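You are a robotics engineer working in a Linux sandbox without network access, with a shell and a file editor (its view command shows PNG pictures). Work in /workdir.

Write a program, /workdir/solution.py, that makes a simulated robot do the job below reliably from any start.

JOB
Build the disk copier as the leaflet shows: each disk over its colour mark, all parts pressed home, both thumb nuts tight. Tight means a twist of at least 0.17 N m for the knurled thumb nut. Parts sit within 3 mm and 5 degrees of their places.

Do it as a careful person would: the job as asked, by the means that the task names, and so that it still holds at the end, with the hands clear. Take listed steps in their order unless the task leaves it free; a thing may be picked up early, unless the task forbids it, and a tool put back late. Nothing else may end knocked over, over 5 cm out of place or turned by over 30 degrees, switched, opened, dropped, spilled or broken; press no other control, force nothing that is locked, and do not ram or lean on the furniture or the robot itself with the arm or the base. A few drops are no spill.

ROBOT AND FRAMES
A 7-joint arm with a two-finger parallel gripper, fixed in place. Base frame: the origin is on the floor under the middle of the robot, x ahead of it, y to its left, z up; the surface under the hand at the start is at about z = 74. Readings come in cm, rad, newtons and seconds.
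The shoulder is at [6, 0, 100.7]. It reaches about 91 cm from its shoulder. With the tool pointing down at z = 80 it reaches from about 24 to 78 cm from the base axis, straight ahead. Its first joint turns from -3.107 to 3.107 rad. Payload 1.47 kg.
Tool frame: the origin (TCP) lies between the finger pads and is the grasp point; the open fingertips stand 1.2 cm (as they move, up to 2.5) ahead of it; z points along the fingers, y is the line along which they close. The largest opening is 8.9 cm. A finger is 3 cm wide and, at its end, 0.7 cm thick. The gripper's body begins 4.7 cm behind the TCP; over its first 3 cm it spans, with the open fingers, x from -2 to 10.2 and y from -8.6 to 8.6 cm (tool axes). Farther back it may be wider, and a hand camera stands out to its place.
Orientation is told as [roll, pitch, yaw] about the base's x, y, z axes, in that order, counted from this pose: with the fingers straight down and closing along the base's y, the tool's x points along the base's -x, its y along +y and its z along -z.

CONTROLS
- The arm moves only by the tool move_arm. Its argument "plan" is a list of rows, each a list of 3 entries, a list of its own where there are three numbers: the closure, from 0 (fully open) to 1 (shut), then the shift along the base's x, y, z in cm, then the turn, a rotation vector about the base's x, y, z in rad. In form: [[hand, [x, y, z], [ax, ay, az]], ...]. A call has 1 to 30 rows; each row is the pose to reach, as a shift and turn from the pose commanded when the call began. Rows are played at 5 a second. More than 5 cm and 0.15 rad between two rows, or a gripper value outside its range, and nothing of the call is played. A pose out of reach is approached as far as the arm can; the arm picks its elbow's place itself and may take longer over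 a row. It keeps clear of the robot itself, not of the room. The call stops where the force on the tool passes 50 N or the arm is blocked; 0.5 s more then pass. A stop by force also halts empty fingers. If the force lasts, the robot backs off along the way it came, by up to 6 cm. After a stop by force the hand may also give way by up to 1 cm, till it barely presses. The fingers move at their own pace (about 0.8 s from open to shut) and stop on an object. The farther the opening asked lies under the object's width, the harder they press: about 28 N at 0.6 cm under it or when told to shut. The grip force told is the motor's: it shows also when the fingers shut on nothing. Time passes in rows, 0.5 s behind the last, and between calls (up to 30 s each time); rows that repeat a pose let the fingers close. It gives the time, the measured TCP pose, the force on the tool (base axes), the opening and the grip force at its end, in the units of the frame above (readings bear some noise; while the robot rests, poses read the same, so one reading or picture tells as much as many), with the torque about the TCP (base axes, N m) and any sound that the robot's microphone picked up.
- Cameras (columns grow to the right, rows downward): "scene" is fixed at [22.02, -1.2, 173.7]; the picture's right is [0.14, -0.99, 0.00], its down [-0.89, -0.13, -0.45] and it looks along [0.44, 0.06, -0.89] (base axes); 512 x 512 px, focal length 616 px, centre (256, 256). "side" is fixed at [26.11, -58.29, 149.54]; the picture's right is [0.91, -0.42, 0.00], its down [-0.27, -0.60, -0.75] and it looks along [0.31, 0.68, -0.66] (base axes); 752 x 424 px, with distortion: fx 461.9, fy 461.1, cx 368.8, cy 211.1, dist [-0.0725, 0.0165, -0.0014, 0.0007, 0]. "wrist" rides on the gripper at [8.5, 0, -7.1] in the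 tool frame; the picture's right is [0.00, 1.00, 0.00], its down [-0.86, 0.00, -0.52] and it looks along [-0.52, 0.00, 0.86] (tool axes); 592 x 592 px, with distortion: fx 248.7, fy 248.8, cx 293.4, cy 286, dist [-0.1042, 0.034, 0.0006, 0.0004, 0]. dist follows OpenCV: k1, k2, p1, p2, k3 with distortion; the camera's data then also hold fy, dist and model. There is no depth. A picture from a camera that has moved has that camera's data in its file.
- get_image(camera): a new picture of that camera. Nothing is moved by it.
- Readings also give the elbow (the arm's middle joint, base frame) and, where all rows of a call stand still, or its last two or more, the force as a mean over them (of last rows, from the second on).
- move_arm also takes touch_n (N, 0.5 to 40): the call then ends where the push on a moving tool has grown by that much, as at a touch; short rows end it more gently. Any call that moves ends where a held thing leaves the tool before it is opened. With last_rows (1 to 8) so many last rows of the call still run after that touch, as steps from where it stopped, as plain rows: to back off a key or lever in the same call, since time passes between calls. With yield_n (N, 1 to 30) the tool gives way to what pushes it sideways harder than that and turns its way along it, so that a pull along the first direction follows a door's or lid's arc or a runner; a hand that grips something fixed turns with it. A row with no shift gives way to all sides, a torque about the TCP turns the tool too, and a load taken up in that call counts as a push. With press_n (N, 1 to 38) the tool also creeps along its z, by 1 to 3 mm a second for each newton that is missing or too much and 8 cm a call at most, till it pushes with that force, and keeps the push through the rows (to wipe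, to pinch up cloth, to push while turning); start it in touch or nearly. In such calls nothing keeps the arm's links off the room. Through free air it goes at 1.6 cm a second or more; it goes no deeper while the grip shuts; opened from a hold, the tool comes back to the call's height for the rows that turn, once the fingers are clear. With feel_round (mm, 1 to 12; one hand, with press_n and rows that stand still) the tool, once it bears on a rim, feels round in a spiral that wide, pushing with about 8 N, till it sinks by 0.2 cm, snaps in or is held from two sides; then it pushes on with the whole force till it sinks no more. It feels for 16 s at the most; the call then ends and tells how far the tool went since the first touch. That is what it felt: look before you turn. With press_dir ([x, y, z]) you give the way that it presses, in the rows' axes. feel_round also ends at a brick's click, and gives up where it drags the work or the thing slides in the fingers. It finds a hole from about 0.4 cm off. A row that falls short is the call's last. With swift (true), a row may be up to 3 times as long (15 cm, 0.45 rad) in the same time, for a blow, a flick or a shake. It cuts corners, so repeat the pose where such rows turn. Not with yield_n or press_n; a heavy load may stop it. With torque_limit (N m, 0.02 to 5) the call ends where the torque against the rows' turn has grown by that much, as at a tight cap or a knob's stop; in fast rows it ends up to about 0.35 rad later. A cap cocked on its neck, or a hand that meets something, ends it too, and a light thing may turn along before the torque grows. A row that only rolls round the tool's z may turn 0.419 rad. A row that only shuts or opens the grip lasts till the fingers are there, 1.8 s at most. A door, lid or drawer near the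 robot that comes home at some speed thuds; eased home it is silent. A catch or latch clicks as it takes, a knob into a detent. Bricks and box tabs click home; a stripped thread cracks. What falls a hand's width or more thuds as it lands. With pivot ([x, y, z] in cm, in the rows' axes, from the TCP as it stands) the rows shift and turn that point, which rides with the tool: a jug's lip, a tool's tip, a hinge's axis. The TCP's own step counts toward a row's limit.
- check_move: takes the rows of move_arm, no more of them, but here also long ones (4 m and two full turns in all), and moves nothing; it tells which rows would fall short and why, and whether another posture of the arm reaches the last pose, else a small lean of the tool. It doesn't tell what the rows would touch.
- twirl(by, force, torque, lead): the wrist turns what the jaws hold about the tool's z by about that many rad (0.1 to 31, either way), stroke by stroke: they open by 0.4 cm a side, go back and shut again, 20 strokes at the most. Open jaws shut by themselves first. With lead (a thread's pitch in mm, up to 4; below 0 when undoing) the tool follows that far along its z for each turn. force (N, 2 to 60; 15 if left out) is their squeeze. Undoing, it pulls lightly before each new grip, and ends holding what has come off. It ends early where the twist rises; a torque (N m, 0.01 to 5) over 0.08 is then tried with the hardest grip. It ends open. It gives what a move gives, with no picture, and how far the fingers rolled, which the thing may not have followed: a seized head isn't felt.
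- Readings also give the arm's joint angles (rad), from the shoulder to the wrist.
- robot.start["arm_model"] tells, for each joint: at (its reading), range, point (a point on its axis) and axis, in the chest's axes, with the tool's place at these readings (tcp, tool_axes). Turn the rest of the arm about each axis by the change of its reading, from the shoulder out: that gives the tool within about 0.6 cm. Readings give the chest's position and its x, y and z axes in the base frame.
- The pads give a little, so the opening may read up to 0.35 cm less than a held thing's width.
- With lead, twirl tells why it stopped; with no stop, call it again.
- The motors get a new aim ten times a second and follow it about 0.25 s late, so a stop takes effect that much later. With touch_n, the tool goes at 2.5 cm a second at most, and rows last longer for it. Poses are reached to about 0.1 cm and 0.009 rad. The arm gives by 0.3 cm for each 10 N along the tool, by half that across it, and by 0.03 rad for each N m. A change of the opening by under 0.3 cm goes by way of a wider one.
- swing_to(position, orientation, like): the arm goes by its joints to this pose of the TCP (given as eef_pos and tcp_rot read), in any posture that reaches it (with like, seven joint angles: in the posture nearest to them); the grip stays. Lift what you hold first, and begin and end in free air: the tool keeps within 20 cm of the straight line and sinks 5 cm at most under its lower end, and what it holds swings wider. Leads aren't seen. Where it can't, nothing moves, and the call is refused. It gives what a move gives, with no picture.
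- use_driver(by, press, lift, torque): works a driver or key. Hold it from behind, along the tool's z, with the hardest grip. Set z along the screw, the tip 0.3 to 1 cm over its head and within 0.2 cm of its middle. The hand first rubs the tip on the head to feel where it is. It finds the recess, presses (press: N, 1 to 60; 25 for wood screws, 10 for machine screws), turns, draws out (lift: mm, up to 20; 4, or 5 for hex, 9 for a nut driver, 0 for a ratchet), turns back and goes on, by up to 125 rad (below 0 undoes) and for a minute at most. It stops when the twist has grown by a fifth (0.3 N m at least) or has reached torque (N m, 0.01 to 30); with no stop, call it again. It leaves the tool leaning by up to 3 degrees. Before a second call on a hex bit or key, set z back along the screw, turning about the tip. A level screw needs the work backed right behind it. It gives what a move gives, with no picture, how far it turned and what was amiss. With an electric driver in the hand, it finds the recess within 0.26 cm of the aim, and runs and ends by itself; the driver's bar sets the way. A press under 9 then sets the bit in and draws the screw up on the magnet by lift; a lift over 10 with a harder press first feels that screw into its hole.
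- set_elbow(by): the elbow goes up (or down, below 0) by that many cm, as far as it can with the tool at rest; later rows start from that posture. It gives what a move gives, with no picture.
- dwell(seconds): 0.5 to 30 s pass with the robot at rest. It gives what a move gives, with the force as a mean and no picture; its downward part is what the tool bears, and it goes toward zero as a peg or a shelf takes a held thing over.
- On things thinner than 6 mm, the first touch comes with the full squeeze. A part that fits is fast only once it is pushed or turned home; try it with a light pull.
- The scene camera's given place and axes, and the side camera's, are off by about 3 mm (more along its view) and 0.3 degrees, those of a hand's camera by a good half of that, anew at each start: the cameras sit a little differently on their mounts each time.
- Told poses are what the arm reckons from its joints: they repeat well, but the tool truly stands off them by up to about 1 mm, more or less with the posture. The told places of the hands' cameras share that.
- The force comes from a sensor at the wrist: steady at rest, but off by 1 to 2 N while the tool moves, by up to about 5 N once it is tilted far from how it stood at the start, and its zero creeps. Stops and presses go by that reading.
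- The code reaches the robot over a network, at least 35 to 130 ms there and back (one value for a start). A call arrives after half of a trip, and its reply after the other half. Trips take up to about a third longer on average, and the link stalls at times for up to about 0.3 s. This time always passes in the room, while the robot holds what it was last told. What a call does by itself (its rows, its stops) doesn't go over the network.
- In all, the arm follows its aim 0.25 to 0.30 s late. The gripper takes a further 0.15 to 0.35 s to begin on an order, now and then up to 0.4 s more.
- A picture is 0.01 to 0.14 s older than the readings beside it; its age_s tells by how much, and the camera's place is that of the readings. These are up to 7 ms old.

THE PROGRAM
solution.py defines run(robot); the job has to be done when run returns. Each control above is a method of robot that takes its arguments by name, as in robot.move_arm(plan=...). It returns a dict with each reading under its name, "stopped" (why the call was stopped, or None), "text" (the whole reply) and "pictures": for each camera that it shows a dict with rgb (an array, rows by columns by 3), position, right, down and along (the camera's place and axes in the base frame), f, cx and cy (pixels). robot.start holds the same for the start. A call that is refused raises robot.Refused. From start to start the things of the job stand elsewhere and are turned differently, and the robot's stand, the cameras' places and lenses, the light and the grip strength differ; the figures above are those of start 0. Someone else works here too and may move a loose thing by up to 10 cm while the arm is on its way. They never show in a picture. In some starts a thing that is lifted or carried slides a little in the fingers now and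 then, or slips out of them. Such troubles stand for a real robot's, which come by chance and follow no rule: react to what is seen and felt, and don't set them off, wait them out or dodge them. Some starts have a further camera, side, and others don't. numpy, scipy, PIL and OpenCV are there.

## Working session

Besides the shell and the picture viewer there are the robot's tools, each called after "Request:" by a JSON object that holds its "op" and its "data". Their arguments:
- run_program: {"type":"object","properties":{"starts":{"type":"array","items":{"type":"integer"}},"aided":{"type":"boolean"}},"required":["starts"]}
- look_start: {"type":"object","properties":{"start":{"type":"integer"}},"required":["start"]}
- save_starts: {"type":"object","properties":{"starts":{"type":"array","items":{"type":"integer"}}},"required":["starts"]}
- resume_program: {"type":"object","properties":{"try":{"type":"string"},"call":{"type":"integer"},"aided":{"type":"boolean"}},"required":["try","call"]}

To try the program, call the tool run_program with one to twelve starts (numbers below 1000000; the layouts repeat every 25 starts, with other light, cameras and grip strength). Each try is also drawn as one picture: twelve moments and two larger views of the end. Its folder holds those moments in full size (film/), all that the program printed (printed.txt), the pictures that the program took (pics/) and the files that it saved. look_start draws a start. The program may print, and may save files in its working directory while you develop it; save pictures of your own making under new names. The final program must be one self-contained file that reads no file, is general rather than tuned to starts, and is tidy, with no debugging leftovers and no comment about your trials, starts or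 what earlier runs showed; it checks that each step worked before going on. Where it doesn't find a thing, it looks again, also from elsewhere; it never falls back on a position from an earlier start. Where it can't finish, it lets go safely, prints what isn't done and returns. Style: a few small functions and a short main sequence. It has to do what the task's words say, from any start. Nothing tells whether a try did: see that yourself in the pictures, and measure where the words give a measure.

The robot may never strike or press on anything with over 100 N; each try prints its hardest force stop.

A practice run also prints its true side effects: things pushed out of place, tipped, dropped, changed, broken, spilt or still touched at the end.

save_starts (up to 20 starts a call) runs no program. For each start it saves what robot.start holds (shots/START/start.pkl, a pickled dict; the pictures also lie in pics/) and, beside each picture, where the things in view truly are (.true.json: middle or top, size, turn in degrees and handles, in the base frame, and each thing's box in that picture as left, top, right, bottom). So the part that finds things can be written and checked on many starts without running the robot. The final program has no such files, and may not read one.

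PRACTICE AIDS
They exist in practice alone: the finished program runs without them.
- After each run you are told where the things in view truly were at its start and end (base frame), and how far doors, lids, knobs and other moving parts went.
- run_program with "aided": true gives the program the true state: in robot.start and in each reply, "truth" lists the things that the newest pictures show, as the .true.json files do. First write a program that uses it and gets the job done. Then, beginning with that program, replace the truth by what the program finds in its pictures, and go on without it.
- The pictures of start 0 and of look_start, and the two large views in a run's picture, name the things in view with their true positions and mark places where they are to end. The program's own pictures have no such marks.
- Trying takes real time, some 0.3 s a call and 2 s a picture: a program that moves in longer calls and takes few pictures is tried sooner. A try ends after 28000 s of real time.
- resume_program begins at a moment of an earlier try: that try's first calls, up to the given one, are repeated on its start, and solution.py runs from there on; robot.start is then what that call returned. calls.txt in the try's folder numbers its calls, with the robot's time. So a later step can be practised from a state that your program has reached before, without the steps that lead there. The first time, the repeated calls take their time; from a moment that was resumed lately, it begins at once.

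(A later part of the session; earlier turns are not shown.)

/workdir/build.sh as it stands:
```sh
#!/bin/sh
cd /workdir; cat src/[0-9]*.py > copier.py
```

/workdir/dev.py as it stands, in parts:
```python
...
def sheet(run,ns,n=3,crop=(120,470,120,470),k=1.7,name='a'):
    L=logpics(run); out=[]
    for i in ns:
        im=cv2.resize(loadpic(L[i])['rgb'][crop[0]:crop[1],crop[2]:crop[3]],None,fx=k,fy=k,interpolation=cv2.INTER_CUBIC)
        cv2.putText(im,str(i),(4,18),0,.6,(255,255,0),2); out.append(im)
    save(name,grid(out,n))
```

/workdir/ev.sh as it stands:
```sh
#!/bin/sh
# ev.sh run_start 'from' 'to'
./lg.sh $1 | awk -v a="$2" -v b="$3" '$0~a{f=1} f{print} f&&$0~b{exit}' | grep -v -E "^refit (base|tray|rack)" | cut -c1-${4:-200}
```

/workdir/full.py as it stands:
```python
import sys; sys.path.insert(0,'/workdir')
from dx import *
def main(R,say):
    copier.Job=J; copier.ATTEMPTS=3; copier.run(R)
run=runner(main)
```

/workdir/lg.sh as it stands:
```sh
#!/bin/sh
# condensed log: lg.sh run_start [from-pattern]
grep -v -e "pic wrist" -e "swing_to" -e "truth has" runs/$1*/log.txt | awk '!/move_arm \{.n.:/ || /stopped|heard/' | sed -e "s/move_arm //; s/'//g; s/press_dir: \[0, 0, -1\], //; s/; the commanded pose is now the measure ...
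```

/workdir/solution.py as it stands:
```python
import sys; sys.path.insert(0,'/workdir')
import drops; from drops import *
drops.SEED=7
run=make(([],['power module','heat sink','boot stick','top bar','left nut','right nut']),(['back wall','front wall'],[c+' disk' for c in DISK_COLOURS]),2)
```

```bash
cd /workdir && python3 -c "
import dev
dev.sheet('025_start335',[306,309,384,392,394,399],k=1.5)
"; grep -n -E "refit tray|PLAN boot|STEP boot" runs/025_start335/log.txt | head -40 | cut -c1-160 | tail -22
```

```text
545:refit tray [-0.02, 0.01, -0.0, -0.01, -0.0, 0.03] 0.79 218
552:refit tray [0.02, 0.01, 0.0, -0.01, 0.0, -0.01] 0.74 218
559:refit tray [-0.08, -0.01, -0.0, -0.01, -0.0, -0.05] 0.81 216
566:refit tray [0.05, 0.0, 0.0, -0.0, 0.0, -0.05] 0.77 221
573:refit tray [-0.07, -0.01, -0.0, -0.01, -0.0, -0.04] 0.78 213
580:refit tray [0.02, 0.01, -0.0, -0.01, 0.0, 0.05] 0.77 217
587:refit tray [0.0, -0.03, -0.0, -0.01, -0.0, -0.04] 0.8 219
594:refit tray [-0.0, 0.01, -0.0, -0.01, 0.0, -0.02] 0.79 211
601:refit tray [-0.03, 0.02, -0.0, -0.0, -0.0, -0.05] 0.78 220
608:refit tray [0.05, -0.01, 0.0, -0.0, 0.0, -0.04] 0.78 215
615:refit tray [-0.0, 0.02, -0.0, -0.01, 0.0, 0.01] 0.81 216
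622:refit tray [-0.01, -0.02, -0.0, -0.01, -0.0, 0.0] 0.74 220
629:refit tray [-0.05, 0.0, -0.0, -0.01, -0.0, 0.03] 0.73 211
636:refit tray [0.05, 0.0, 0.0, -0.0, 0.0, 0.01] 0.8 218
643:refit tray [-0.01, -0.0, -0.0, -0.0, -0.0, -0.03] 0.78 219
650:refit tray [0.01, -0.03, -0.0, -0.0, 0.0, -0.03] 0.8 215
657:refit tray [0.01, 0.03, 0.0, -0.01, 0.0, 0.02] 0.75 224
664:refit tray [0.01, 0.01, 0.0, -0.0, 0.0, -0.03] 0.79 213
735:refit tray [-0.01, -0.05, -0.0, 0.04, 0.0, 0.41] 0.85 1676
736:refit tray [-0.01, -0.05, -0.0, 0.04, 0.0, 0.41] 0.85 1676
835:refit tray [0.01, 0.01, 0.0, 0.03, 0.0, 0.01] 0.85 1728
836:refit tray [0.01, 0.01, 0.0, 0.03, 0.0, 0.01] 0.85 1728
```

View /workdir/v/a.png

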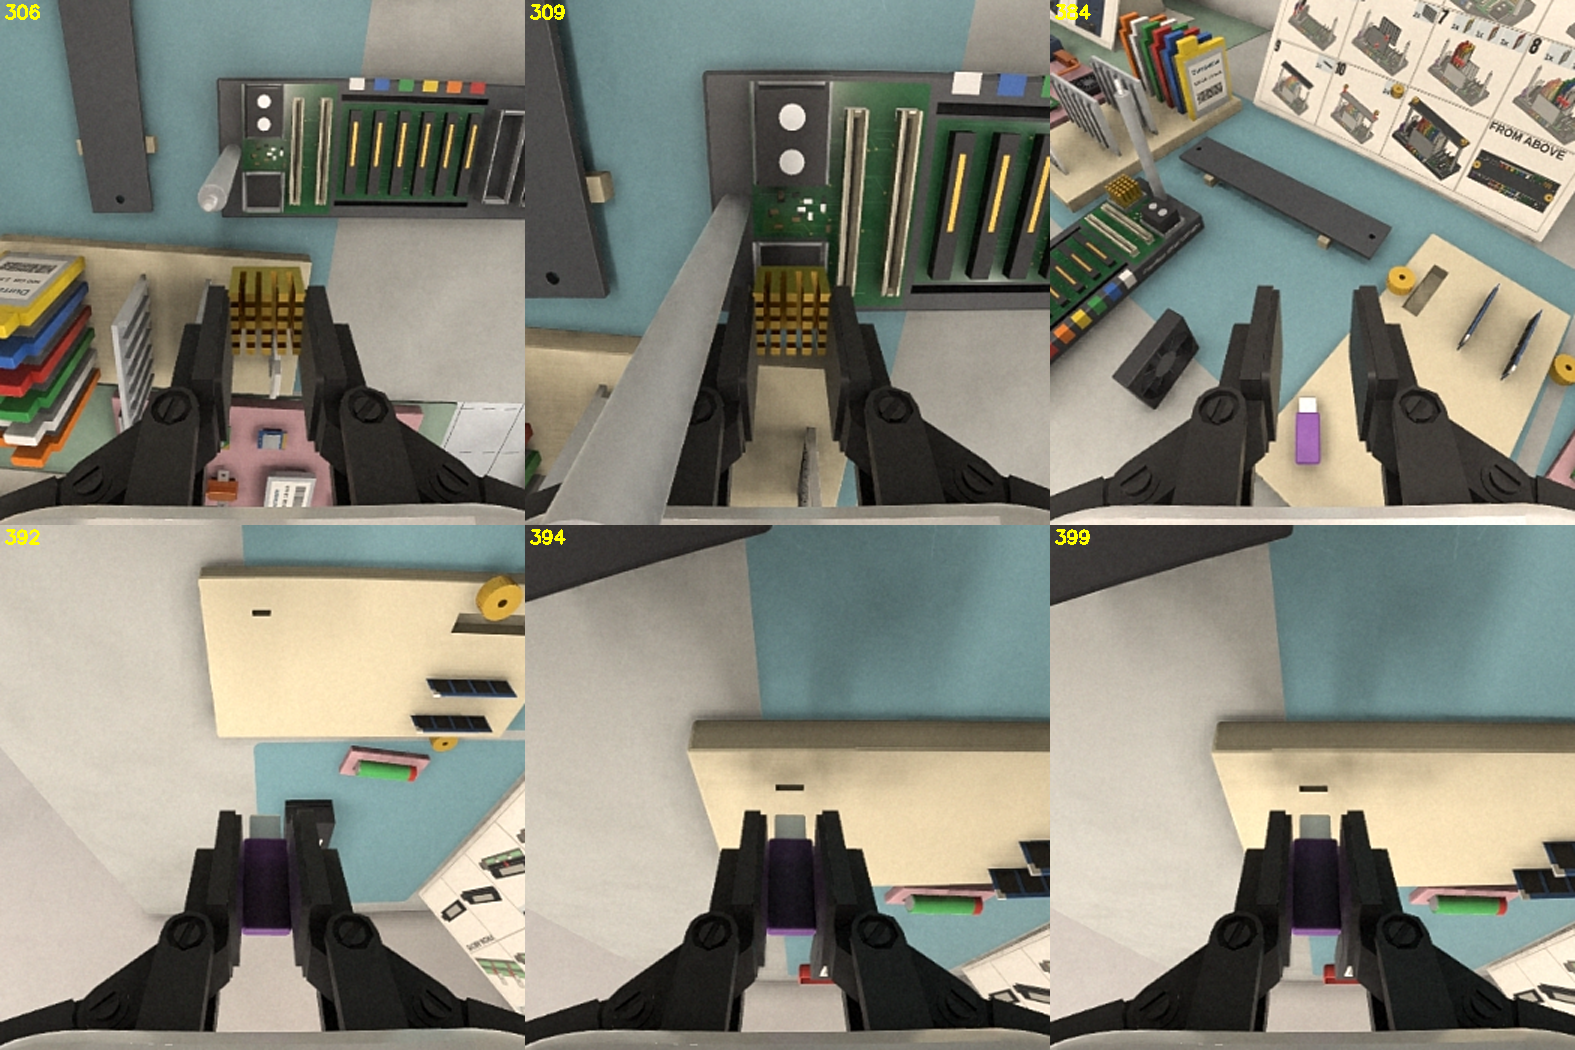

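```bash
cd /workdir && ./build.sh && sed -i 's/copier.ATTEMPTS=3/copier.ATTEMPTS=4/' full.py && cp full.py solution.py
```

```text
(no output)
```

Request:
{"op": "run_program", "data": {"starts": [404,407,412,413,414,419,420,422], "aided": true}}

```text
start 404: the program ran to its end; ended at 1445 s after 580 calls; force stops 0; side effects: none; picture: runs/026_start404/film.png
truly, at the start (base frame, cm): disk copier base middle [58.4, -5.9, 81.9], turned -87.0 degrees; ribbed guide wall middle [63.2, 17.1, 78.8], turned -87.0 degrees; ribbed guide wall middle [57.7, 16.7, 78.8], turned -87.0 degrees; square case fan middle [45.7, -26.1, 77.0], turned -37.0 degrees; white dust filter middle [52.0, 16.4, 78.3], turned 3.0 degrees; top bar middle [69.8, -6.0, 75.5], turned -90.0 degrees; copier memory module middle [69.3, -30.1, 76.3], turned -90.0 degrees; copier memory module middle [69.3, -34.1, 76.3], turned -90.0 degrees; gold heat sink middle [48.0, -9.2, 75.0], turned -178.0 degrees; black power module middle [52.6, -39.8, 74.9], turned 82.0 degrees; purple boot stick middle [52.8, -24.6, 77.2], turned -90.0 degrees; red disk caddy middle [72.0, 16.4, 80.1], turned -87.0 degrees; orange disk caddy middle [71.6, 23.6, 80.1], turned -87.0 degrees; yellow disk caddy middle [72.3, 11.6, 80.1], turned -87.0 degrees; green disk caddy middle [71.9, 18.8, 80.1], turned -87.0 degrees; blue disk caddy middle [72.2, 14.0, 80.1], turned -87.0 degrees
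truly, at the end (base frame, cm): disk copier base middle [58.4, -5.9, 81.9], turned -87.0 degrees; ribbed guide wall middle [61.9, -5.0, 79.4], turned -87.0 degrees; ribbed guide wall middle [54.9, -5.4, 79.4], turned 93.0 degrees; square case fan middle [58.1, 1.4, 79.5], turned -87.0 degrees; white dust filter middle [58.0, 3.8, 80.4], turned -87.0 degrees; top bar middle [58.5, -5.9, 89.0], turned -87.0 degrees; copier memory module middle [58.7, -11.5, 78.2], turned -87.0 degrees; copier memory module middle [58.8, -13.4, 78.2], turned -87.0 degrees; gold heat sink middle [61.7, -15.6, 77.7], turned -177.0 degrees; black power module middle [56.1, -15.9, 77.6], turned 93.0 degrees; purple boot stick middle [54.5, 5.2, 78.9], turned -87.0 degrees; red disk caddy middle [58.2, -0.9, 82.9], turned -87.0 degrees; orange disk caddy middle [58.3, -2.6, 82.9], turned -87.0 degrees; yellow disk caddy middle [58.4, -4.3, 82.9], turned -87.0 degrees; green disk caddy middle [58.4, -6.0, 82.9], turned -87.0 degrees; blue disk caddy middle [58.5, -7.7, 82.9], turned -87.0 degrees
The copier is built, and both nuts are tight.

start 407: the program ran to its end; ended at 1400 s after 530 calls; force stops 0; side effects: none; picture: runs/026_start407/film.png
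truly, at the start (base frame, cm): disk copier base middle [56.8, -6.0, 81.9], turned -90.0 degrees; ribbed guide wall middle [62.5, 17.6, 78.8], turned -90.0 degrees; ribbed guide wall middle [57.0, 17.6, 78.8], turned -90.0 degrees; square case fan middle [65.3, -42.1, 77.0], turned -4.0 degrees; white dust filter middle [51.3, 17.6, 78.3], turned 0.0 degrees; top bar middle [68.6, -5.9, 75.5], turned -85.0 degrees; copier memory module middle [69.3, -29.4, 76.3], turned -90.0 degrees; copier memory module middle [69.3, -33.4, 76.3], turned -90.0 degrees; gold heat sink middle [64.7, -5.8, 75.0], turned -92.0 degrees; black power module middle [48.4, -8.7, 74.9], turned -26.0 degrees; purple boot stick middle [52.8, -23.8, 77.2], turned -90.0 degrees; red disk caddy middle [71.3, 16.4, 80.1], turned -90.0 degrees; orange disk caddy middle [71.3, 23.6, 80.1], turned -90.0 degrees; yellow disk caddy middle [71.3, 11.6, 80.1], turned -90.0 degrees; green disk caddy middle [71.3, 18.8, 80.1], turned -90.0 degrees; blue disk caddy middle [71.3, 14.0, 80.1], turned -90.0 degrees
truly, at the end (base frame, cm): disk copier base middle [56.8, -6.0, 81.9], turned -90.0 degrees; ribbed guide wall middle [61.9, 12.9, 76.2], turned -90.0 degrees; ribbed guide wall middle [57.0, 17.6, 78.8], turned -90.0 degrees; square case fan middle [56.8, 1.4, 79.5], turned 90.0 degrees; white dust filter middle [56.8, 3.8, 80.4], turned -90.0 degrees; top bar middle [68.6, -5.9, 75.5], turned -85.0 degrees; copier memory module middle [56.8, -11.6, 78.2], turned -90.0 degrees; copier memory module middle [56.8, -13.5, 78.2], turned -90.0 degrees; gold heat sink middle [59.6, -15.8, 77.7], turned -180.0 degrees; black power module middle [54.0, -15.8, 77.6], turned -90.0 degrees; purple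 boot stick middle [53.4, 5.3, 78.9], turned -90.0 degrees; red disk caddy middle [71.3, 16.4, 80.1], turned -90.0 degrees; orange disk caddy middle [71.3, 23.6, 80.1], turned -90.0 degrees; yellow disk caddy middle [71.3, 11.6, 80.1], turned -90.0 degrees; green disk caddy middle [71.3, 18.8, 80.1], turned -90.0 degrees; blue disk caddy middle [71.3, 14.0, 80.1], turned -90.0 degrees
Trouble with the back wall: it slipped out of the fingers.
Trouble with the back wall: the fingers cannot get at the back wall.
Trouble with the back wall: the fingers cannot get at the back wall.
Trouble with the back wall: the fingers cannot get at the back wall.
Stopped, since the back wall could not be fitted. Not done: back wall, front wall, red disk, orange disk, yellow disk, green disk, blue disk, white disk, top bar, left nut, right nut.

start 412: the program ran to its end; ended at 1459 s after 582 calls; force stops 0; side effects: none; picture: runs/026_start412/film.png
truly, at the start (base frame, cm): disk copier base middle [42.8, 3.7, 81.9], turned -100.0 degrees; ribbed guide wall middle [60.5, 27.9, 78.8], turned -90.0 degrees; ribbed guide wall middle [55.0, 27.9, 78.8], turned -90.0 degrees; square case fan middle [70.5, -31.8, 77.0], turned -94.0 degrees; white dust filter middle [49.3, 27.9, 78.3], turned 0.0 degrees; top bar middle [67.5, 3.9, 75.5], turned -80.0 degrees; copier memory module middle [68.3, -19.6, 76.3], turned -89.0 degrees; copier memory module middle [68.3, -23.6, 76.3], turned -89.0 degrees; gold heat sink middle [63.2, -33.2, 75.0], turned -93.0 degrees; black power module middle [56.3, 0.9, 74.9], turned 54.0 degrees; purple boot stick middle [51.6, -14.4, 77.2], turned -89.0 degrees; red disk caddy middle [69.3, 26.6, 80.1], turned -90.0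 degrees; orange disk caddy middle [69.3, 33.8, 80.1], turned -90.0 degrees; yellow disk caddy middle [69.2, 21.8, 80.1], turned -90.0 degrees; green disk caddy middle [69.3, 29.0, 80.1], turned -90.0 degrees; blue disk caddy middle [69.2, 24.2, 80.1], turned -90.0 degrees
truly, at the end (base frame, cm): disk copier base middle [42.8, 3.7, 81.9], turned -100.0 degrees; ribbed guide wall middle [46.4, 3.8, 79.4], turned -100.0 degrees; ribbed guide wall middle [39.5, 5.1, 79.4], turned 80.0 degrees; square case fan middle [44.1, 11.0, 79.5], turned 80.0 degrees; white dust filter middle [44.6, 13.3, 80.4], turned -100.0 degrees; top bar middle [42.8, 3.7, 89.0], turned 80.0 degrees; copier memory module middle [41.8, -1.8, 78.2], turned -100.0 degrees; copier memory module middle [41.4, -3.7, 78.2], turned -100.0 degrees; gold heat sink middle [43.8, -6.5, 77.7], turned 170.0 degrees; black power module middle [38.3, -5.5, 77.6], turned -100.0 degrees; purple boot stick middle [41.5, 15.4, 78.9], turned 80.0 degrees; red disk caddy middle [43.7, 8.6, 82.9], turned -100.0 degrees; orange disk caddy middle [43.4, 6.9, 82.9], turned -100.0 degrees; yellow disk caddy middle [43.1, 5.3, 82.9], turned -100.0 degrees; green disk caddy middle [42.8, 3.6, 82.9], turned -101.0 degrees; blue disk caddy middle [42.4, 1.9, 82.9], turned -100.0 degrees
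The copier is built, and both nuts are tight.

start 413: the program ran to its end; ended at 1741 s after 680 calls; force stops 0; side effects: none; picture: runs/026_start413/film.png
truly, at the start (base frame, cm): disk copier base middle [52.9, -10.3, 81.9], turned 131.0 degrees; ribbed guide wall middle [62.5, 12.6, 78.8], turned -90.0 degrees; ribbed guide wall middle [57.0, 12.6, 78.8], turned -90.0 degrees; square case fan middle [78.9, -38.1, 77.0], turned -17.0 degrees; white dust filter middle [51.3, 12.6, 78.3], turned 0.0 degrees; top bar middle [69.8, -11.0, 75.5], turned -90.0 degrees; copier memory module middle [68.4, -34.8, 76.3], turned -88.0 degrees; copier memory module middle [68.5, -38.8, 76.3], turned -88.0 degrees; gold heat sink middle [74.6, -1.4, 75.0], turned -80.0 degrees; black power module middle [61.2, -31.4, 76.7], turned -177.0 degrees; purple boot stick middle [51.7, -29.9, 77.2], turned -88.0 degrees; red disk caddy middle [71.3, 11.4, 80.1], turned -90.0 degrees; orange disk caddy middle [71.3, 18.6, 80.1], turned -90.0 degrees; yellow disk caddy middle [71.3, 6.6, 80.1], turned -90.0 degrees; green disk caddy middle [71.3, 13.8, 80.1], turned -90.0 degrees; blue disk caddy middle [71.3, 9.0, 80.1], turned -90.0 degrees
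truly, at the end (base frame, cm): disk copier base middle [52.9, -10.4, 81.9], turned 131.0 degrees; ribbed guide wall middle [50.8, -13.3, 79.4], turned 131.0 degrees; ribbed guide wall middle [56.1, -8.6, 79.4], turned -49.0 degrees; square case fan middle [57.8, -15.9, 79.5], turned -49.0 degrees; white dust filter middle [59.3, -17.7, 80.4], turned 131.0 degrees; top bar middle [53.0, -10.4, 89.0], turned -49.0 degrees; copier memory module middle [49.2, -6.1, 78.2], turned 132.0 degrees; copier memory module middle [48.0, -4.7, 78.2], turned 131.0 degrees; gold heat sink middle [44.4, -4.8, 77.7], turned -49.0 degrees; black power module middle [48.6, -1.1, 77.6], turned 131.0 degrees; purple boot stick middle [62.9, -16.6, 78.9], turned -49.0 degrees; red disk caddy middle [56.2, -14.1, 82.9], turned 131.0 degrees; orange disk caddy middle [55.1, -12.8, 82.9], turned 131.0 degrees; yellow disk caddy middle [54.0, -11.6, 82.9], turned 131.0 degrees; green disk caddy middle [52.9, -10.3, 82.9], turned 131.0 degrees; blue disk caddy middle [51.7, -9.0, 82.9], turned 131.0 degrees
Trouble with the right nut: the fingers did not get the right nut.
The copier is built, and both nuts are tight.

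start 414: the program ran to its end; ended at 1781 s after 708 calls; force stops 1, the hardest at 50 N; side effects: none; picture: runs/026_start414/film.png
truly, at the start (base frame, cm): disk copier base middle [47.0, 2.9, 81.9], turned 161.0 degrees; ribbed guide wall middle [61.8, 21.5, 78.8], turned -91.0 degrees; ribbed guide wall middle [56.3, 21.6, 78.8], turned -91.0 degrees; square case fan middle [43.1, -24.3, 77.0], turned -160.0 degrees; white dust filter middle [50.6, 21.8, 78.3], turned -1.0 degrees; top bar middle [71.6, -1.6, 75.5], turned -90.0 degrees; copier memory module middle [69.3, -25.0, 76.3], turned -90.0 degrees; copier memory module middle [69.3, -29.0, 76.3], turned -90.0 degrees; gold heat sink middle [41.3, -14.9, 75.0], turned -96.0 degrees; black power module middle [46.6, -34.3, 74.9], turned 14.0 degrees; purple boot stick middle [52.8, -19.6, 77.2], turned -90.0 degrees; red disk caddy middle [70.5, 20.1, 80.1], turned -91.0 degrees; orange disk caddy middle [70.7, 27.3, 80.1], turned -91.0 degrees; yellow disk caddy middle [70.4, 15.3, 80.1], turned -91.0 degrees; green disk caddy middle [70.6, 22.5, 80.1], turned -91.0 degrees; blue disk caddy middle [70.5, 17.7, 80.1], turned -91.0 degrees
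truly, at the end (base frame, cm): disk copier base middle [47.0, 2.9, 81.9], turned 161.0 degrees; ribbed guide wall middle [46.6, -0.7, 79.4], turned 161.0 degrees; ribbed guide wall middle [48.9, 5.9, 79.4], turned -19.0 degrees; square case fan middle [54.0, 0.4, 79.5], turned -19.0 degrees; white dust filter middle [56.2, -0.3, 80.4], turned 161.0 degrees; top bar middle [46.9, 2.9, 89.0], turned -19.0 degrees; copier memory module middle [41.7, 4.7, 78.2], turned 161.0 degrees; copier memory module middle [39.9, 5.3, 78.2], turned 161.0 degrees; gold heat sink middle [36.8, 3.4, 77.7], turned -110.0 degrees; black power module middle [38.7, 8.7, 77.6], turned 161.0 degrees; purple boot stick middle [58.8, 2.4, 78.9], turned -19.0 degrees; red disk caddy middle [51.7, 1.2, 82.9], turned 161.0 degrees; orange disk caddy middle [50.1, 1.8, 82.9], turned 161.0 degrees; yellow disk caddy middle [48.5, 2.3, 82.9], turned 161.0 degrees; green disk caddy middle [46.9, 2.9, 82.9], turned 161.0 degrees; blue disk caddy middle [45.3, 3.4, 82.9], turned 161.0 degrees
Trouble with the right nut: the arm was stopped: the force on the tool passed its limit at 50 N (the readings are from after the stop); the commanded pose is now the measured one.
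The copier is built, and both nuts are tight.

start 419: the program ran to its end; ended at 1581 s after 614 calls; force stops 0; side effects: none; picture: runs/026_start419/film.png
truly, at the start (base frame, cm): disk copier base middle [47.7, 2.4, 81.9], turned 23.0 degrees; ribbed guide wall middle [64.7, 21.7, 78.8], turned -92.0 degrees; ribbed guide wall middle [59.2, 21.8, 78.8], turned -92.0 degrees; square case fan middle [61.1, -11.8, 77.0], turned -101.0 degrees; white dust filter middle [53.5, 22.0, 78.3], turned -2.0 degrees; top bar middle [73.2, -1.7, 75.5], turned -91.0 degrees; copier memory module middle [73.5, -26.7, 76.3], turned -95.0 degrees; copier memory module middle [73.2, -30.6, 76.3], turned -95.0 degrees; gold heat sink middle [47.4, -16.6, 75.0], turned -46.0 degrees; black power module middle [63.5, -24.9, 76.7], turned 79.0 degrees; purple boot stick middle [57.5, -19.8, 77.2], turned -95.0 degrees; red disk caddy middle [73.4, 20.2, 80.1], turned -92.0 degrees; orange disk caddy middle [73.6, 27.4, 80.1], turned -92.0 degrees; yellow disk caddy middle [73.3, 15.4, 80.1], turned -92.0 degrees; green disk caddy middle [73.5, 22.6, 80.1], turned -92.0 degrees; blue disk caddy middle [73.3, 17.8, 80.1], turned -92.0 degrees
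truly, at the end (base frame, cm): disk copier base middle [47.7, 2.4, 81.9], turned 23.0 degrees; ribbed guide wall middle [45.7, 5.4, 79.4], turned 23.0 degrees; ribbed guide wall middle [48.4, -1.1, 79.4], turned -157.0 degrees; square case fan middle [41.0, -0.5, 79.5], turned 24.0 degrees; white dust filter middle [38.8, -1.5, 80.4], turned 24.0 degrees; top bar middle [47.7, 2.4, 89.0], turned 24.0 degrees; copier memory module middle [52.9, 4.7, 78.2], turned 24.0 degrees; copier memory module middle [54.6, 5.4, 78.2], turned 24.0 degrees; gold heat sink middle [55.6, 8.9, 77.7], turned 23.0 degrees; black power module middle [57.8, 3.8, 77.6], turned -157.0 degrees; purple boot stick middle [38.7, -5.2, 78.9], turned -157.0 degrees; red disk caddy middle [43.2, 0.5, 82.9], turned 23.0 degrees; orange disk caddy middle [44.7, 1.1, 82.9], turned 23.0 degrees; yellow disk caddy middle [46.3, 1.8, 82.9], turned 23.0 degrees; green disk caddy middle [47.8, 2.5, 82.9], turned 23.0 degrees; blue disk caddy middle [49.4, 3.2, 82.9], turned 23.0 degrees
The copier is built, and both nuts are tight.

start 420: the program ran to its end; ended at 2900 s after 1212 calls; force stops 0; side effects: none; picture: runs/026_start420/film.png
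truly, at the start (base frame, cm): disk copier base middle [56.6, 0.2, 81.9], turned -90.0 degrees; ribbed guide wall middle [62.5, 22.6, 78.8], turned -90.0 degrees; ribbed guide wall middle [57.0, 22.6, 78.8], turned -90.0 degrees; square case fan middle [65.5, -37.6, 77.0], turned 143.0 degrees; white dust filter middle [51.3, 22.6, 78.3], turned 0.0 degrees; top bar middle [67.5, -1.5, 75.5], turned -93.0 degrees; copier memory module middle [69.3, -25.0, 76.3], turned -90.0 degrees; copier memory module middle [69.3, -29.0, 76.3], turned -90.0 degrees; gold heat sink middle [78.0, -23.2, 75.2], turned 86.0 degrees; black power module middle [46.1, -4.6, 74.9], turned -157.0 degrees; purple boot stick middle [52.8, -19.6, 77.2], turned -90.0 degrees; red disk caddy middle [71.3, 21.4, 80.1], turned -90.0 degrees; orange disk caddy middle [71.3, 28.6, 80.1], turned -90.0 degrees; yellow disk caddy middle [71.3, 16.6, 80.1], turned -90.0 degrees; green disk caddy middle [71.3, 23.8, 80.1], turned -90.0 degrees; blue disk caddy middle [71.3, 19.0, 80.1], turned -90.0 degrees
truly, at the end (base frame, cm): disk copier base middle [56.6, 0.2, 81.9], turned -90.0 degrees; ribbed guide wall middle [60.1, 1.0, 79.4], turned -90.0 degrees; ribbed guide wall middle [53.1, 1.0, 79.4], turned 90.0 degrees; square case fan middle [56.6, 7.6, 79.5], turned 90.0 degrees; white dust filter middle [56.7, 10.0, 80.4], turned 90.0 degrees; top bar middle [56.7, 0.3, 89.0], turned -90.0 degrees; copier memory module middle [56.6, -5.4, 78.2], turned -90.0 degrees; copier memory module middle [56.6, -7.3, 78.2], turned -90.0 degrees; gold heat sink middle [59.4, -9.6, 77.7], turned 0.0 degrees; black power module middle [53.8, -9.6, 77.6], turned 90.0 degrees; purple boot stick middle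 [53.2, 11.5, 78.9], turned -90.0 degrees; red disk caddy middle [56.6, 5.2, 82.9], turned -90.0 degrees; orange disk caddy middle [56.6, 3.5, 82.9], turned -90.0 degrees; yellow disk caddy middle [56.6, 1.8, 82.9], turned -90.0 degrees; green disk caddy middle [56.6, 0.1, 82.9], turned -90.0 degrees; blue disk caddy middle [56.6, -1.6, 82.9], turned -90.0 degrees
Trouble with the front wall: the front wall does not go in.
Trouble with the white disk: it slipped out of the fingers.
Trouble with the top bar: it slipped out of the fingers.
Trouble with the top bar: it slipped out of the fingers.
The copier is built, and both nuts are tight.

start 422: the program ran to its end; ended at 1646 s after 652 calls; force stops 0; side effects: none; picture: runs/026_start422/film.png
truly, at the start (base frame, cm): disk copier base middle [46.4, -10.6, 81.9], turned -180.0 degrees; ribbed guide wall middle [62.4, 11.9, 78.8], turned -90.0 degrees; ribbed guide wall middle [56.9, 11.9, 78.8], turned -90.0 degrees; square case fan middle [47.5, -24.1, 77.0], turned 108.0 degrees; white dust filter middle [51.1, 11.8, 78.3], turned 0.0 degrees; top bar middle [65.4, -11.0, 75.5], turned -91.0 degrees; copier memory module middle [70.2, -35.1, 76.3], turned -89.0 degrees; copier memory module middle [70.3, -39.1, 76.3], turned -89.0 degrees; gold heat sink middle [46.4, -39.8, 75.0], turned -88.0 degrees; black power module middle [74.5, -15.3, 74.9], turned -57.0 degrees; purple boot stick middle [53.6, -29.9, 77.2], turned -89.0 degrees; red disk caddy middle [71.1, 10.8, 80.1], turned -90.0 degrees; orange disk caddy middle [71.1, 18.0, 80.1], turned -90.0 degrees; yellow disk caddy middle [71.2, 6.0, 80.1], turned -90.0 degrees; green disk caddy middle [71.1, 13.2, 80.1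], turned -90.0 degrees; blue disk caddy middle [71.2, 8.4, 80.1], turned -90.0 degrees
truly, at the end (base frame, cm): disk copier base middle [46.4, -10.5, 81.9], turned -180.0 degrees; ribbed guide wall middle [47.1, -14.1, 79.4], turned -180.0 degrees; ribbed guide wall middle [47.1, -7.0, 79.4], turned 0.0 degrees; square case fan middle [53.7, -10.5, 79.5], turned -180.0 degrees; white dust filter middle [56.1, -10.5, 80.4], turned -180.0 degrees; top bar middle [46.3, -10.5, 89.0], turned -179.0 degrees; copier memory module middle [40.8, -10.6, 78.2], turned -180.0 degrees; copier memory module middle [38.9, -10.6, 78.2], turned -180.0 degrees; gold heat sink middle [36.6, -13.4, 77.7], turned -89.0 degrees; black power module middle [36.5, -7.8, 77.6], turned -180.0 degrees; purple boot stick middle [57.6, -7.1, 78.9], turned 0.0 degrees; red disk caddy middle [51.4, -10.5, 82.9], turned -180.0 degrees; orange disk caddy middle [49.7, -10.5, 82.9], turned -180.0 degrees; yellow disk caddy middle [48.0, -10.5, 82.9], turned -180.0 degrees; green disk caddy middle [46.3, -10.5, 82.9], turned -180.0 degrees; blue disk caddy middle [44.6, -10.6, 82.9], turned -180.0 degrees
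The copier is built, and both nuts are tight.
```

```bash
cd /workdir; ./ev.sh 026_start407 "STEP back wall" "Stopped" 200 | head -70; cat st.py | head -40
```

```text
STEP back wall call 268
PLAN back wall 2.98 0.8 [-0.0,-0.2,8.71,0.0,0.0,-180.0] 0 cpu 0.2
refit back wall [-0.0,-0.07,0.0,0.2,-0.02,0.01] 0.76 181 T [-0.05,-0.04,-0.0] yaw -0.3 tilt 1
refit back wall [0.01,0.0,0.0,0.05,-0.04,0.05] 0.67 374 T [-0.06,-0.04,0.0] yaw -0.3 tilt 1
  #275 {touch_n: 6,n: 6,d: [0.01,-0.01,-3.69]} [62.5,17.61,83.13] F [0.1,-0.1,-0.2] M [0.01,0.02,-0.01] o 1.6 0.0
  #278 {n: 10,d: [-2.1,-22.88,14.54]} [61.05,-3.61,99.39] F [0.5,-1.7,0.5] M [0.14,0.07,-0.01] o 0.0 19.2 row 8: the held thing left the tool
PRINT Trouble with the back wall: it slipped out of the fingers.
AGAIN back wall call 282
locate back wall [59.8 10.3 80.2] 4 1.35 [66.34,12.92,76.4,90.0,-0.0,-90.1] T [-0.04,-0.02,-0.0] yaw 0.1 tilt 90 cpu 16.5
locate left nut [42.4  1.1 74.6] 4 2.26 [42.54,1.23,73.99,0.0,-0.0,172.69] cpu 16.9
locate right nut [ 59.7 -22.5  76.4] 4 2.25 [59.69,-22.63,75.8,-0.0,-0.0,144.05] cpu 15.8
PLAN back wall inf 0 None None cpu 0.0
ASIDE back wall
PLAN back wall inf 0 None None cpu 0.0
PLAN back wall inf 0 None None cpu 0.0
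PRINT Trouble with the back wall: the fingers cannot get at the back wall.
AGAIN back wall call 361
locate back wall [62.2 13.  77.2] 4 1.38 [66.33,12.89,76.4,90.0,0.0,-90.1] T [-0.03,0.0,0.0] yaw 0.1 tilt 90 cpu 21.4
locate left nut [42.5  1.2 74.7] 4 2.26 [42.54,1.25,73.99,0.0,-0.0,174.62] cpu 13.7
locate right nut [ 59.8 -22.6  76.4] 4 2.19 [59.7,-22.62,75.79,-0.0,0.0,-28.29] cpu 16.4
PLAN back wall inf 0 None None cpu 0.0
ASIDE back wall
PLAN back wall inf 0 None None cpu 0.0
PLAN back wall inf 0 None None cpu 0.0
PRINT Trouble with the back wall: the fingers cannot get at the back wall.
AGAIN back wall call 445
locate back wall [62.2 12.6 77. ] 4 1.35 [57.52,12.9,76.4,90.0,-0.0,90.0] T [-0.02,0.0,0.0] yaw -0.0 tilt 90 cpu 26.2
locate left nut [42.5  1.1 74.7] 4 2.28 [42.54,1.25,73.99,0.0,-0.0,-153.21] cpu 22.5
locate right nut [ 59.8 -22.8  76.4] 4 2.23 [59.69,-22.64,75.8,-0.0,-0.0,32.6] cpu 23.1
PLAN back wall inf 0 None None cpu 0.0
ASIDE back wall
PLAN back wall inf 0 None None cpu 0.0
PLAN back wall inf 0 None None cpu 0.0
PRINT Trouble with the back wall: the fingers cannot get at the back wall.
PRINT Stopped,since the back wall could not be fitted. Not done: back wall,front wall,red disk,orange disk,yellow disk,green disk,blue disk,white disk,top bar,left nut,right nut.
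"""pecks per step: st.py 020"""
import sys,glob,re
ds=sorted(glob.glob(f'runs/{sys.argv[1]}_*')); T={}
for d in ds:
    n=None
    for l in open(d+'/log.txt'):
        if l.startswith('STEP'): n=l[5:l.index(' call')]; T.setdefault(n,{})[d]=''
        if not n: continue
        c=''
        if "'touch_n': 4, 'n': 11" in l: c='x' if 'stopped' in l else 'o'
        if 'snap' in l: c+='!'
        if l.startswith('slide'): c='s'
        if l.startswith('pressed'): c='P'
        if l.startswith('AGAIN'): c='A'
        if l.startswith('ASIDE'): c='a'
        if 'twirl' in l: c='T' if 'rose' in l else 't'
        if "'touch_n': 3, 'n': 1" in l and 'nut' in n: c='h' if 'stopped' in l else 'f'
        T[n][d]+=c
print(' '*13,*[d[-3:].ljust(13) for d in ds])
for n in T: print(n.ljust(13),*[T[n].get(d,'-')[:13].ljust(13) for d in ds])
```

View /workdir/runs/026_start407/film.png

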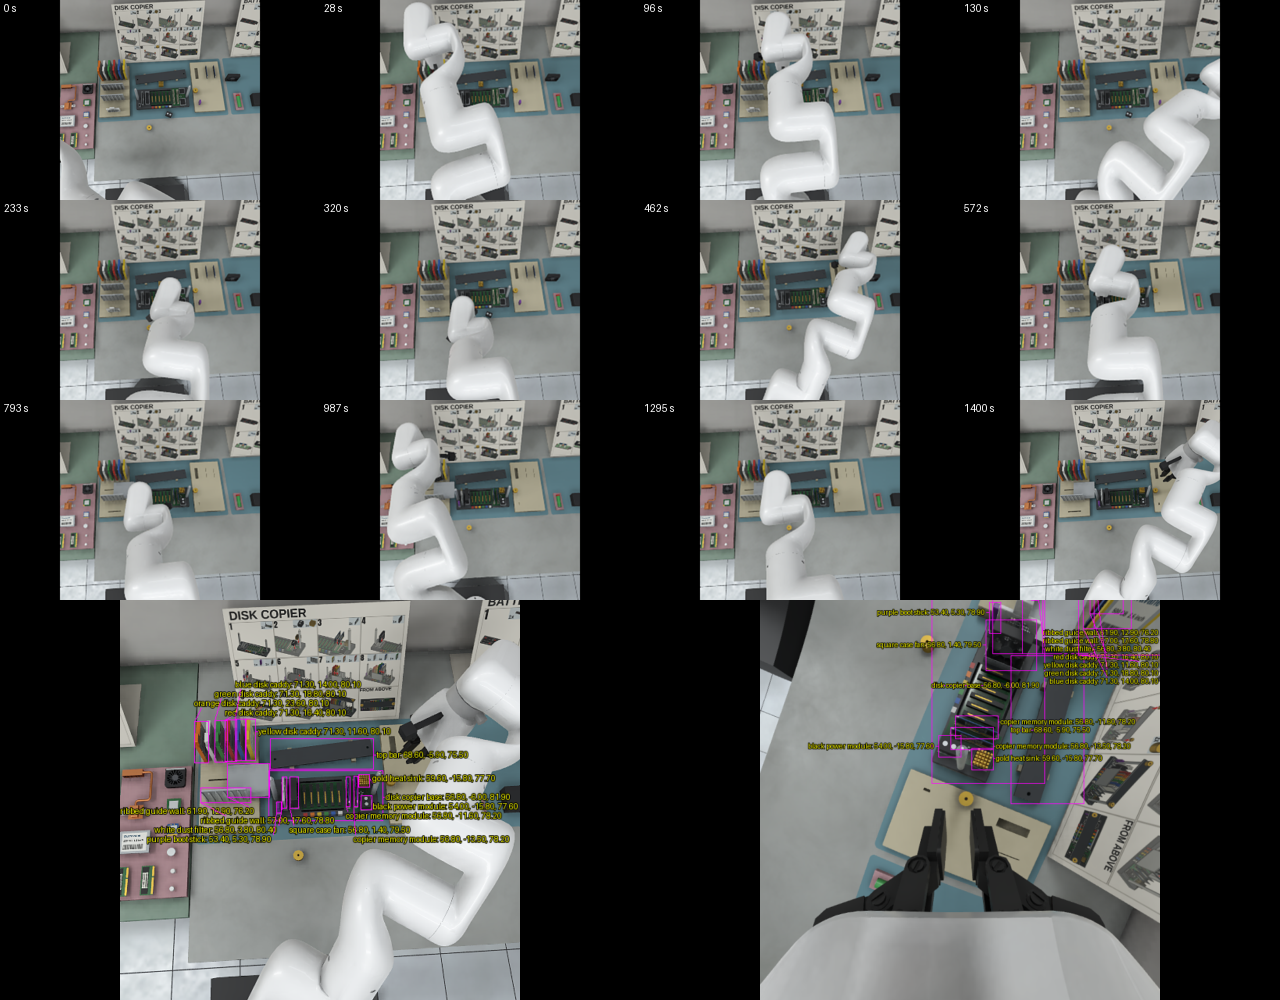

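```bash
cd /workdir && python3 st.py 026; ./ev.sh 026_start414 "STEP right nut" "PRINT Trouble" 220 | tail -32
```

```text
              404           407           412           413           414           419           420           422          
power module  x!            x!            x!            x!            x!            x!            sx!           sx!          
heat sink     x!            sx!           x!            x!            x!            x!            aax!          sx!          
outer memory  x!            x!            x!            x!            x!            x!            x!            x!           
inner memory  x!            x!            x!            x!            x!            x!            x!            x!           
fan           o             o             o             sx            o             o             so            o            
boot stick    x!            sx!           x!            x!            x!            x!            x!            x!           
dust filter   o             xxso          o             xxso          o             o             so            o            
back wall     o             AaAaAa        o             xxsxxxo       o             o             o             o            
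front wall    o             -             o             xxso          xxsxxxo       o             xxsxxxxxxxxxx o            
red disk      o!            -             o!            xxso!         xxso!         o!            xxso!         xxso!        
orange disk   o!P           -             o!P           o!P           o!P           o!P           o!P           o!P          
yellow disk   o!            -             o!            o!            o!            o!            so!           o!           
green disk    o!            -             o!            o!            o!            o!            o!            o!           
blue disk     o!            -             o!            o!            o!            o!            o!            o!           
white disk    o!            -             o!            o!            o!            o!            Aaaoxo!       o!           
top bar       aao           -             o             o             o             o             aAxxsxxxxxxxA aso          
left nut      httTT         -             httTT         httTT         httTT         ahahhttTT     httTT         shttTT       
right nut     httTT         -             ahhttTT       AhttTt        hashahhtATT   ahhttTT       ahhttTT       ashhahahhttTT
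PLAN right nut inf 0 None None cpu 0.4
PLAN right nut 12.38 2.4 [-0.51,-0.88,-1.85,180.0,22.5,60.0] 99 cpu 11.0
refit right nut [-0.06,-0.05,0.0,0.0,-0.0,-0.01] 0.92 61
refit right nut [-0.01,0.05,-0.0,0.0,0.0,-0.01] 0.95 53
refit right nut [-0.0,-0.02,-0.0,0.0,-0.0,-0.01] 0.9 114
  #586 {touch_n: 6,n: 4,d: [0.02,0.02,-1.55]} [55.12,-35.2,77.0] F [0.0,0.3,-0.6] M [0.01,0.0,-0.02] o 3.24 0.1
slide -0.2
inhand [0.1,0.18,0.0,0.0,0.0,-0.0] [0.63,0.83,0.82] TAKEN
  #593 {touch_n: 3,n: 10,d: [-0.0,-0.0,-2.0]} [65.98,-3.89,76.34] F [0.1,1.0,0.4] M [-0.01,0.02,0.04] o 2.36 27.9 row 8: touch the 
refit right nut [0.1,-0.05,-0.14,0.37,0.63,0.0] 0.88 61
PLAN right nut inf 0 None None cpu 0.0
ASIDE right nut
PLAN right nut 10.94 2.4 [-0.7,-1.21,2.68,-0.0,-22.5,60.0] 47 cpu 9.4
refit right nut [0.04,-0.02,0.13,-0.05,-0.08,0.0] 0.73 61
refit right nut [-0.02,0.01,0.02,0.06,0.11,0.0] 0.89 61
refit right nut [0.0,-0.0,-0.0,-0.01,-0.01,-0.0] 0.81 122
  #606 {touch_n: 6,n: 4,d: [-0.01,0.01,-1.79]} [66.19,0.59,76.56] F [0.3,0.4,-0.3] M [-0.05,0.01,-0.05] o 3.17 0.0
inhand same [0.9,0.9,0.9] 
  #612 {touch_n: 3,n: 11,d: [0.0,0.0,-2.2]} [59.1,-28.91,78.68] F [0.0,0.1,-0.1] M [0.01,0.0,-0.01] o 2.2 27.5 row 8: touch the 
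refit right nut [0.1,0.03,0.0,-0.0,0.0,-0.1] 0.92 61
PLAN right nut 1.98 2.4 [0.0,0.0,2.75,0.0,0.0,60.0] 3 cpu 0.1
refit right nut [-0.0,0.0,-0.0,-0.0,0.0,-0.02] 0.87 61
refit right nut [0.02,0.02,-0.0,-0.0,0.0,0.01] 0.88 61
refit right nut [-0.0,-0.0,0.0,-0.0,0.0,0.0] 0.86 122
  #622 {touch_n: 6,n: 5,d: [0.01,0.02,-2.05]} [59.46,-27.48,78.52] F [0.1,0.1,-0.5] M [0.0,0.02,-0.01] o 3.24 0.0
inhand same [0.83,0.84,0.86] 
inhand same [0.83,0.83,0.84] 
  #632 {touch_n: 4,n: 13,d: [-0.0,0.0,-1.5]} [35.65,6.76,92.52] F [0.5,0.0,-0.4] M [0.02,0.04,-0.01] o 2.2 27.7 row 9: touch the 
  #634 {touch_n: 3,n: 10,d: [0.0,0.0,0.8]} [35.65,6.76,92.49] F [0.1,-0.4,-1.0] M [-0.01,0.05,-0.02] o 2.2 27.6 row 4: touch the 
  #641 {touch_n: 6,n: 6,d: [0.0,0.0,-3.0]} [35.66,6.75,92.4] F [0.1,-0.1,-0.6] M [0.03,0.0,-0.01] o 3.24 0.2
  #642 twirl {by: 25.132741228718345,lead: 0.8,torque: 0.22} [35.69,6.75,92.09] F [0.3,0.0,-0.5] M [0.0,0.04,-0.02] o 3.64 0.1 J [-0.354,-0.614,0.543,2.655,0.349,1.056,2.978] fingers rolled: 20.263 strokes: 7
PRINT Trouble with the right nut: the arm was stopped: the force on the tool passed its limit at 50 N (the readings are from after the stop).
```

```bash
cd /workdir && ./ev.sh 026_start413 "STEP right nut" "PRINT Trouble" 220 | tail -22; echo; ./ev.sh 026_start420 "STEP front wall" "PRINT Trouble" 170 | head -40
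```

```text
STEP right nut call 564
PLAN right nut 2.0 2.4 [0.0,0.0,2.75,0.0,0.0,30.0] 3 cpu 0.1
refit right nut [-0.05,-0.01,-0.0,-0.0,0.0,-0.0] 0.89 61
refit right nut [0.04,-0.05,-0.0,-0.0,0.0,0.0] 0.9 61
refit right nut [-0.01,0.01,-0.0,-0.0,0.0,0.01] 0.86 122
  #578 {touch_n: 6,n: 5,d: [-0.05,-0.02,-2.05]} [46.37,-46.24,77.12] F [0.1,0.1,-1.2] M [-0.03,0.02,0.04] o 3.2 0.0 row 5: touch the 
PRINT Trouble with the right nut: the fingers did not get the right nut.

STEP front wall call 344
PLAN front wall 2.56 0.8 [-0.0,-0.2,6.11,0.0,0.0,0.0] 0 cpu 0.1
refit front wall [-0.0,-0.08,0.0,0.21,-0.0,-0.01] 0.61 181 T [-0.06,-0.06,0.0] yaw -0.1 tilt 1
refit front wall [-0.02,-0.01,0.0,0.11,-0.03,-0.05] 0.6 349 T [-0.06,-0.04,0.0] yaw -0.0 tilt 1
  #351 {touch_n: 6,n: 9,d: [-0.0,-0.01,-6.29]} [57.09,22.67,80.51] F [-0.2,-0.6,-0.5] M [0.1,-0.03,0.04] o 1.56 0.0
inhand same [0.66,0.65,0.68]  T [-0.06,-0.04,-2.13] yaw 0.1 tilt 0
inhand same [0.65,0.39,0.67]  T [0.01,-0.01,-2.06] yaw 0.1 tilt 0
  #363 {touch_n: 6,n: 3,d: [0.01,0.03,-0.0]} [53.09,1.0,84.06] F [-0.2,-0.9,-0.8] M [0.13,-0.01,0.01] o 0.84 27.4
  #364 {touch_n: 4,n: 11,d: [-0.0,-0.0,-2.2]} [53.08,0.98,83.22] F [-0.1,-0.6,-0.3] M [0.06,0.0,0.02] o 0.84 27.6 row 6: touch the 
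  #366 {touch_n: 6,n: 3,d: [-0.7,0.0,-0.0]} [52.84,0.98,84.19] F [0.6,-0.8,-1.2] M [0.13,-0.05,0.02] o 0.84 28.4 row 3: touch the 
  #367 {touch_n: 4,n: 11,d: [-0.43,0.0,-2.2]} [52.83,1.0,83.23] F [2.8,-0.8,-0.8] M [0.11,-0.25,0.03] o 0.84 28.4 row 7: touch the 
slide -0.61
  #369 {touch_n: 6,n: 3,d: [0.45,-0.0,-0.03]} [53.09,0.97,84.71] F [-1.9,-0.7,-0.4] M [0.13,0.11,0.02] o 0.84 27.2
  #370 {touch_n: 4,n: 11,d: [-0.0,-0.0,-2.2]} [53.11,0.97,84.71] F [-2.2,-0.5,1.5] M [0.08,0.16,0.02] o 0.84 27.9 row 3: touch the 
  #372 {touch_n: 6,n: 3,d: [0.05,0.06,-0.0]} [53.1,1.02,84.67] F [-2.8,-1.8,0.6] M [0.08,0.14,0.04] o 0.84 28.2
  #373 {touch_n: 4,n: 11,d: [-0.0,-0.0,-2.2]} [53.13,1.06,84.65] F [-2.5,-0.7,0.3] M [0.12,0.2,0.01] o 0.84 28.0 row 3: touch the 
  #375 {touch_n: 6,n: 3,d: [-0.16,-0.06,-0.0]} [53.07,0.95,84.71] F [0.1,-0.9,-1.0] M [0.14,0.0,0.02] o 0.84 28.0
  #376 {touch_n: 4,n: 11,d: [-0.0,-0.0,-2.2]} [53.02,0.98,84.55] F [-0.4,-0.4,-0.7] M [0.12,0.06,0.02] o 0.84 27.8 row 3: touch the 
  #378 {touch_n: 6,n: 3,d: [0.21,-0.07,-0.0]} [53.2,0.87,84.73] F [-0.1,-0.6,-0.9] M [0.12,-0.06,0.01] o 0.84 27.8
  #379 {touch_n: 4,n: 11,d: [-0.0,-0.0,-2.2]} [53.21,0.87,84.73] F [-0.3,-0.8,-0.2] M [0.13,-0.03,0.02] o 0.84 28.2 row 3: touch the 
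  #381 {touch_n: 6,n: 3,d: [-0.13,0.23,-0.0]} [53.09,1.18,84.7] F [-0.1,-1.0,-0.5] M [0.16,-0.04,0.02] o 0.84 28.3
  #382 {touch_n: 4,n: 11,d: [-0.0,-0.0,-2.2]} [53.1,1.18,84.69] F [-0.1,-0.9,-0.1] M [0.18,0.01,0.02] o 0.84 27.5 row 3: touch the 
  #384 {touch_n: 6,n: 3,d: [-0.06,-0.29,-0.0]} [53.03,0.88,84.74] F [0.0,-0.8,-0.7] M [0.09,0.0,0.03] o 0.84 27.7
  #385 {touch_n: 4,n: 11,d: [-0.0,-0.0,-2.2]} [53.06,0.89,84.73] F [-0.1,-1.0,0.3] M [0.07,0.03,0.01] o 0.84 27.8 row 3: touch the 
  #387 {touch_n: 6,n: 3,d: [0.27,0.19,-0.0]} [53.33,1.09,84.72] F [0.2,-1.0,-0.2] M [0.19,-0.02,0.01] o 0.84 27.6
  #388 {touch_n: 4,n: 11,d: [-0.0,-0.0,-2.2]} [53.34,1.09,84.72] F [-0.1,-1.0,0.0] M [0.18,0.02,0.03] o 0.84 28.4 row 3: touch the 
  #390 {touch_n: 6,n: 3,d: [-0.35,0.04,-0.0]} [52.94,1.09,84.71] F [0.0,-0.9,-1.0] M [0.13,-0.01,0.02] o 0.84 27.9
  #391 {touch_n: 4,n: 11,d: [-0.0,-0.0,-2.2]} [52.96,1.06,83.21] F [0.1,-1.1,0.2] M [0.19,0.03,0.01] o 0.84 27.4 row 8: touch the 
  #393 {touch_n: 6,n: 3,d: [0.25,-0.29,-0.0]} [53.17,0.84,84.71] F [0.1,-0.8,-1.1] M [0.11,0.0,0.02] o 0.84 27.6
  #394 {touch_n: 4,n: 11,d: [-0.0,-0.0,-2.2]} [53.2,0.84,84.7] F [0.2,-0.7,-0.2] M [0.11,0.03,0.01] o 0.84 27.5 row 3: touch the 
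  #396 {touch_n: 6,n: 3,d: [0.01,0.41,-0.0]} [53.19,1.17,84.71] F [0.0,-0.7,-0.4] M [0.16,-0.02,0.02] o 0.84 28.1
  #397 {touch_n: 4,n: 11,d: [-0.0,-0.0,-2.2]} [53.23,1.23,84.71] F [-0.2,-0.8,-0.4] M [0.13,-0.01,0.01] o 0.84 28.2 row 3: touch the 
  #399 {touch_n: 6,n: 3,d: [-0.3,-0.31,-0.0]} [52.93,0.91,84.7] F [0.1,-1.1,-0.9] M [0.16,0.01,0.02] o 0.84 27.6
  #400 {touch_n: 4,n: 11,d: [-0.0,-0.0,-2.2]} [52.94,0.97,83.24] F [0.4,0.2,0.2] M [0.14,-0.03,0.04] o 0.84 27.9 row 8: touch the 
  #402 {touch_n: 6,n: 3,d: [0.45,0.03,-0.0]} [53.19,0.92,84.71] F [-3.3,-1.3,0.7] M [0.05,0.31,0.0] o 0.84 27.4
  #403 {touch_n: 4,n: 11,d: [-0.0,-0.0,-2.2]} [53.22,0.91,84.69] F [-2.8,-0.5,0.5] M [0.08,0.25,0.02] o 0.84 28.6 row 3: touch the 
  #405 {touch_n: 6,n: 3,d: [-0.37,0.3,-0.0]} [53.01,1.19,84.7] F [0.1,-1.8,-0.8] M [0.08,-0.02,0.01] o 0.84 27.4
  #406 {touch_n: 4,n: 11,d: [-0.0,-0.0,-2.2]} [53.03,1.15,84.66] F [0.0,-1.8,-0.3] M [0.13,0.02,0.03] o 0.84 27.4 row 3: touch the 
  #408 {touch_n: 6,n: 3,d: [0.07,-0.49,-0.0]} [53.02,0.84,84.73] F [0.1,1.6,-0.3] M [0.29,0.01,0.02] o 0.84 27.9
  #409 {touch_n: 4,n: 11,d: [-0.0,-0.0,-2.2]} [53.04,0.86,84.71] F [-0.2,1.7,0.3] M [0.25,0.02,0.0] o 0.84 27.9 row 3: touch the 
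```

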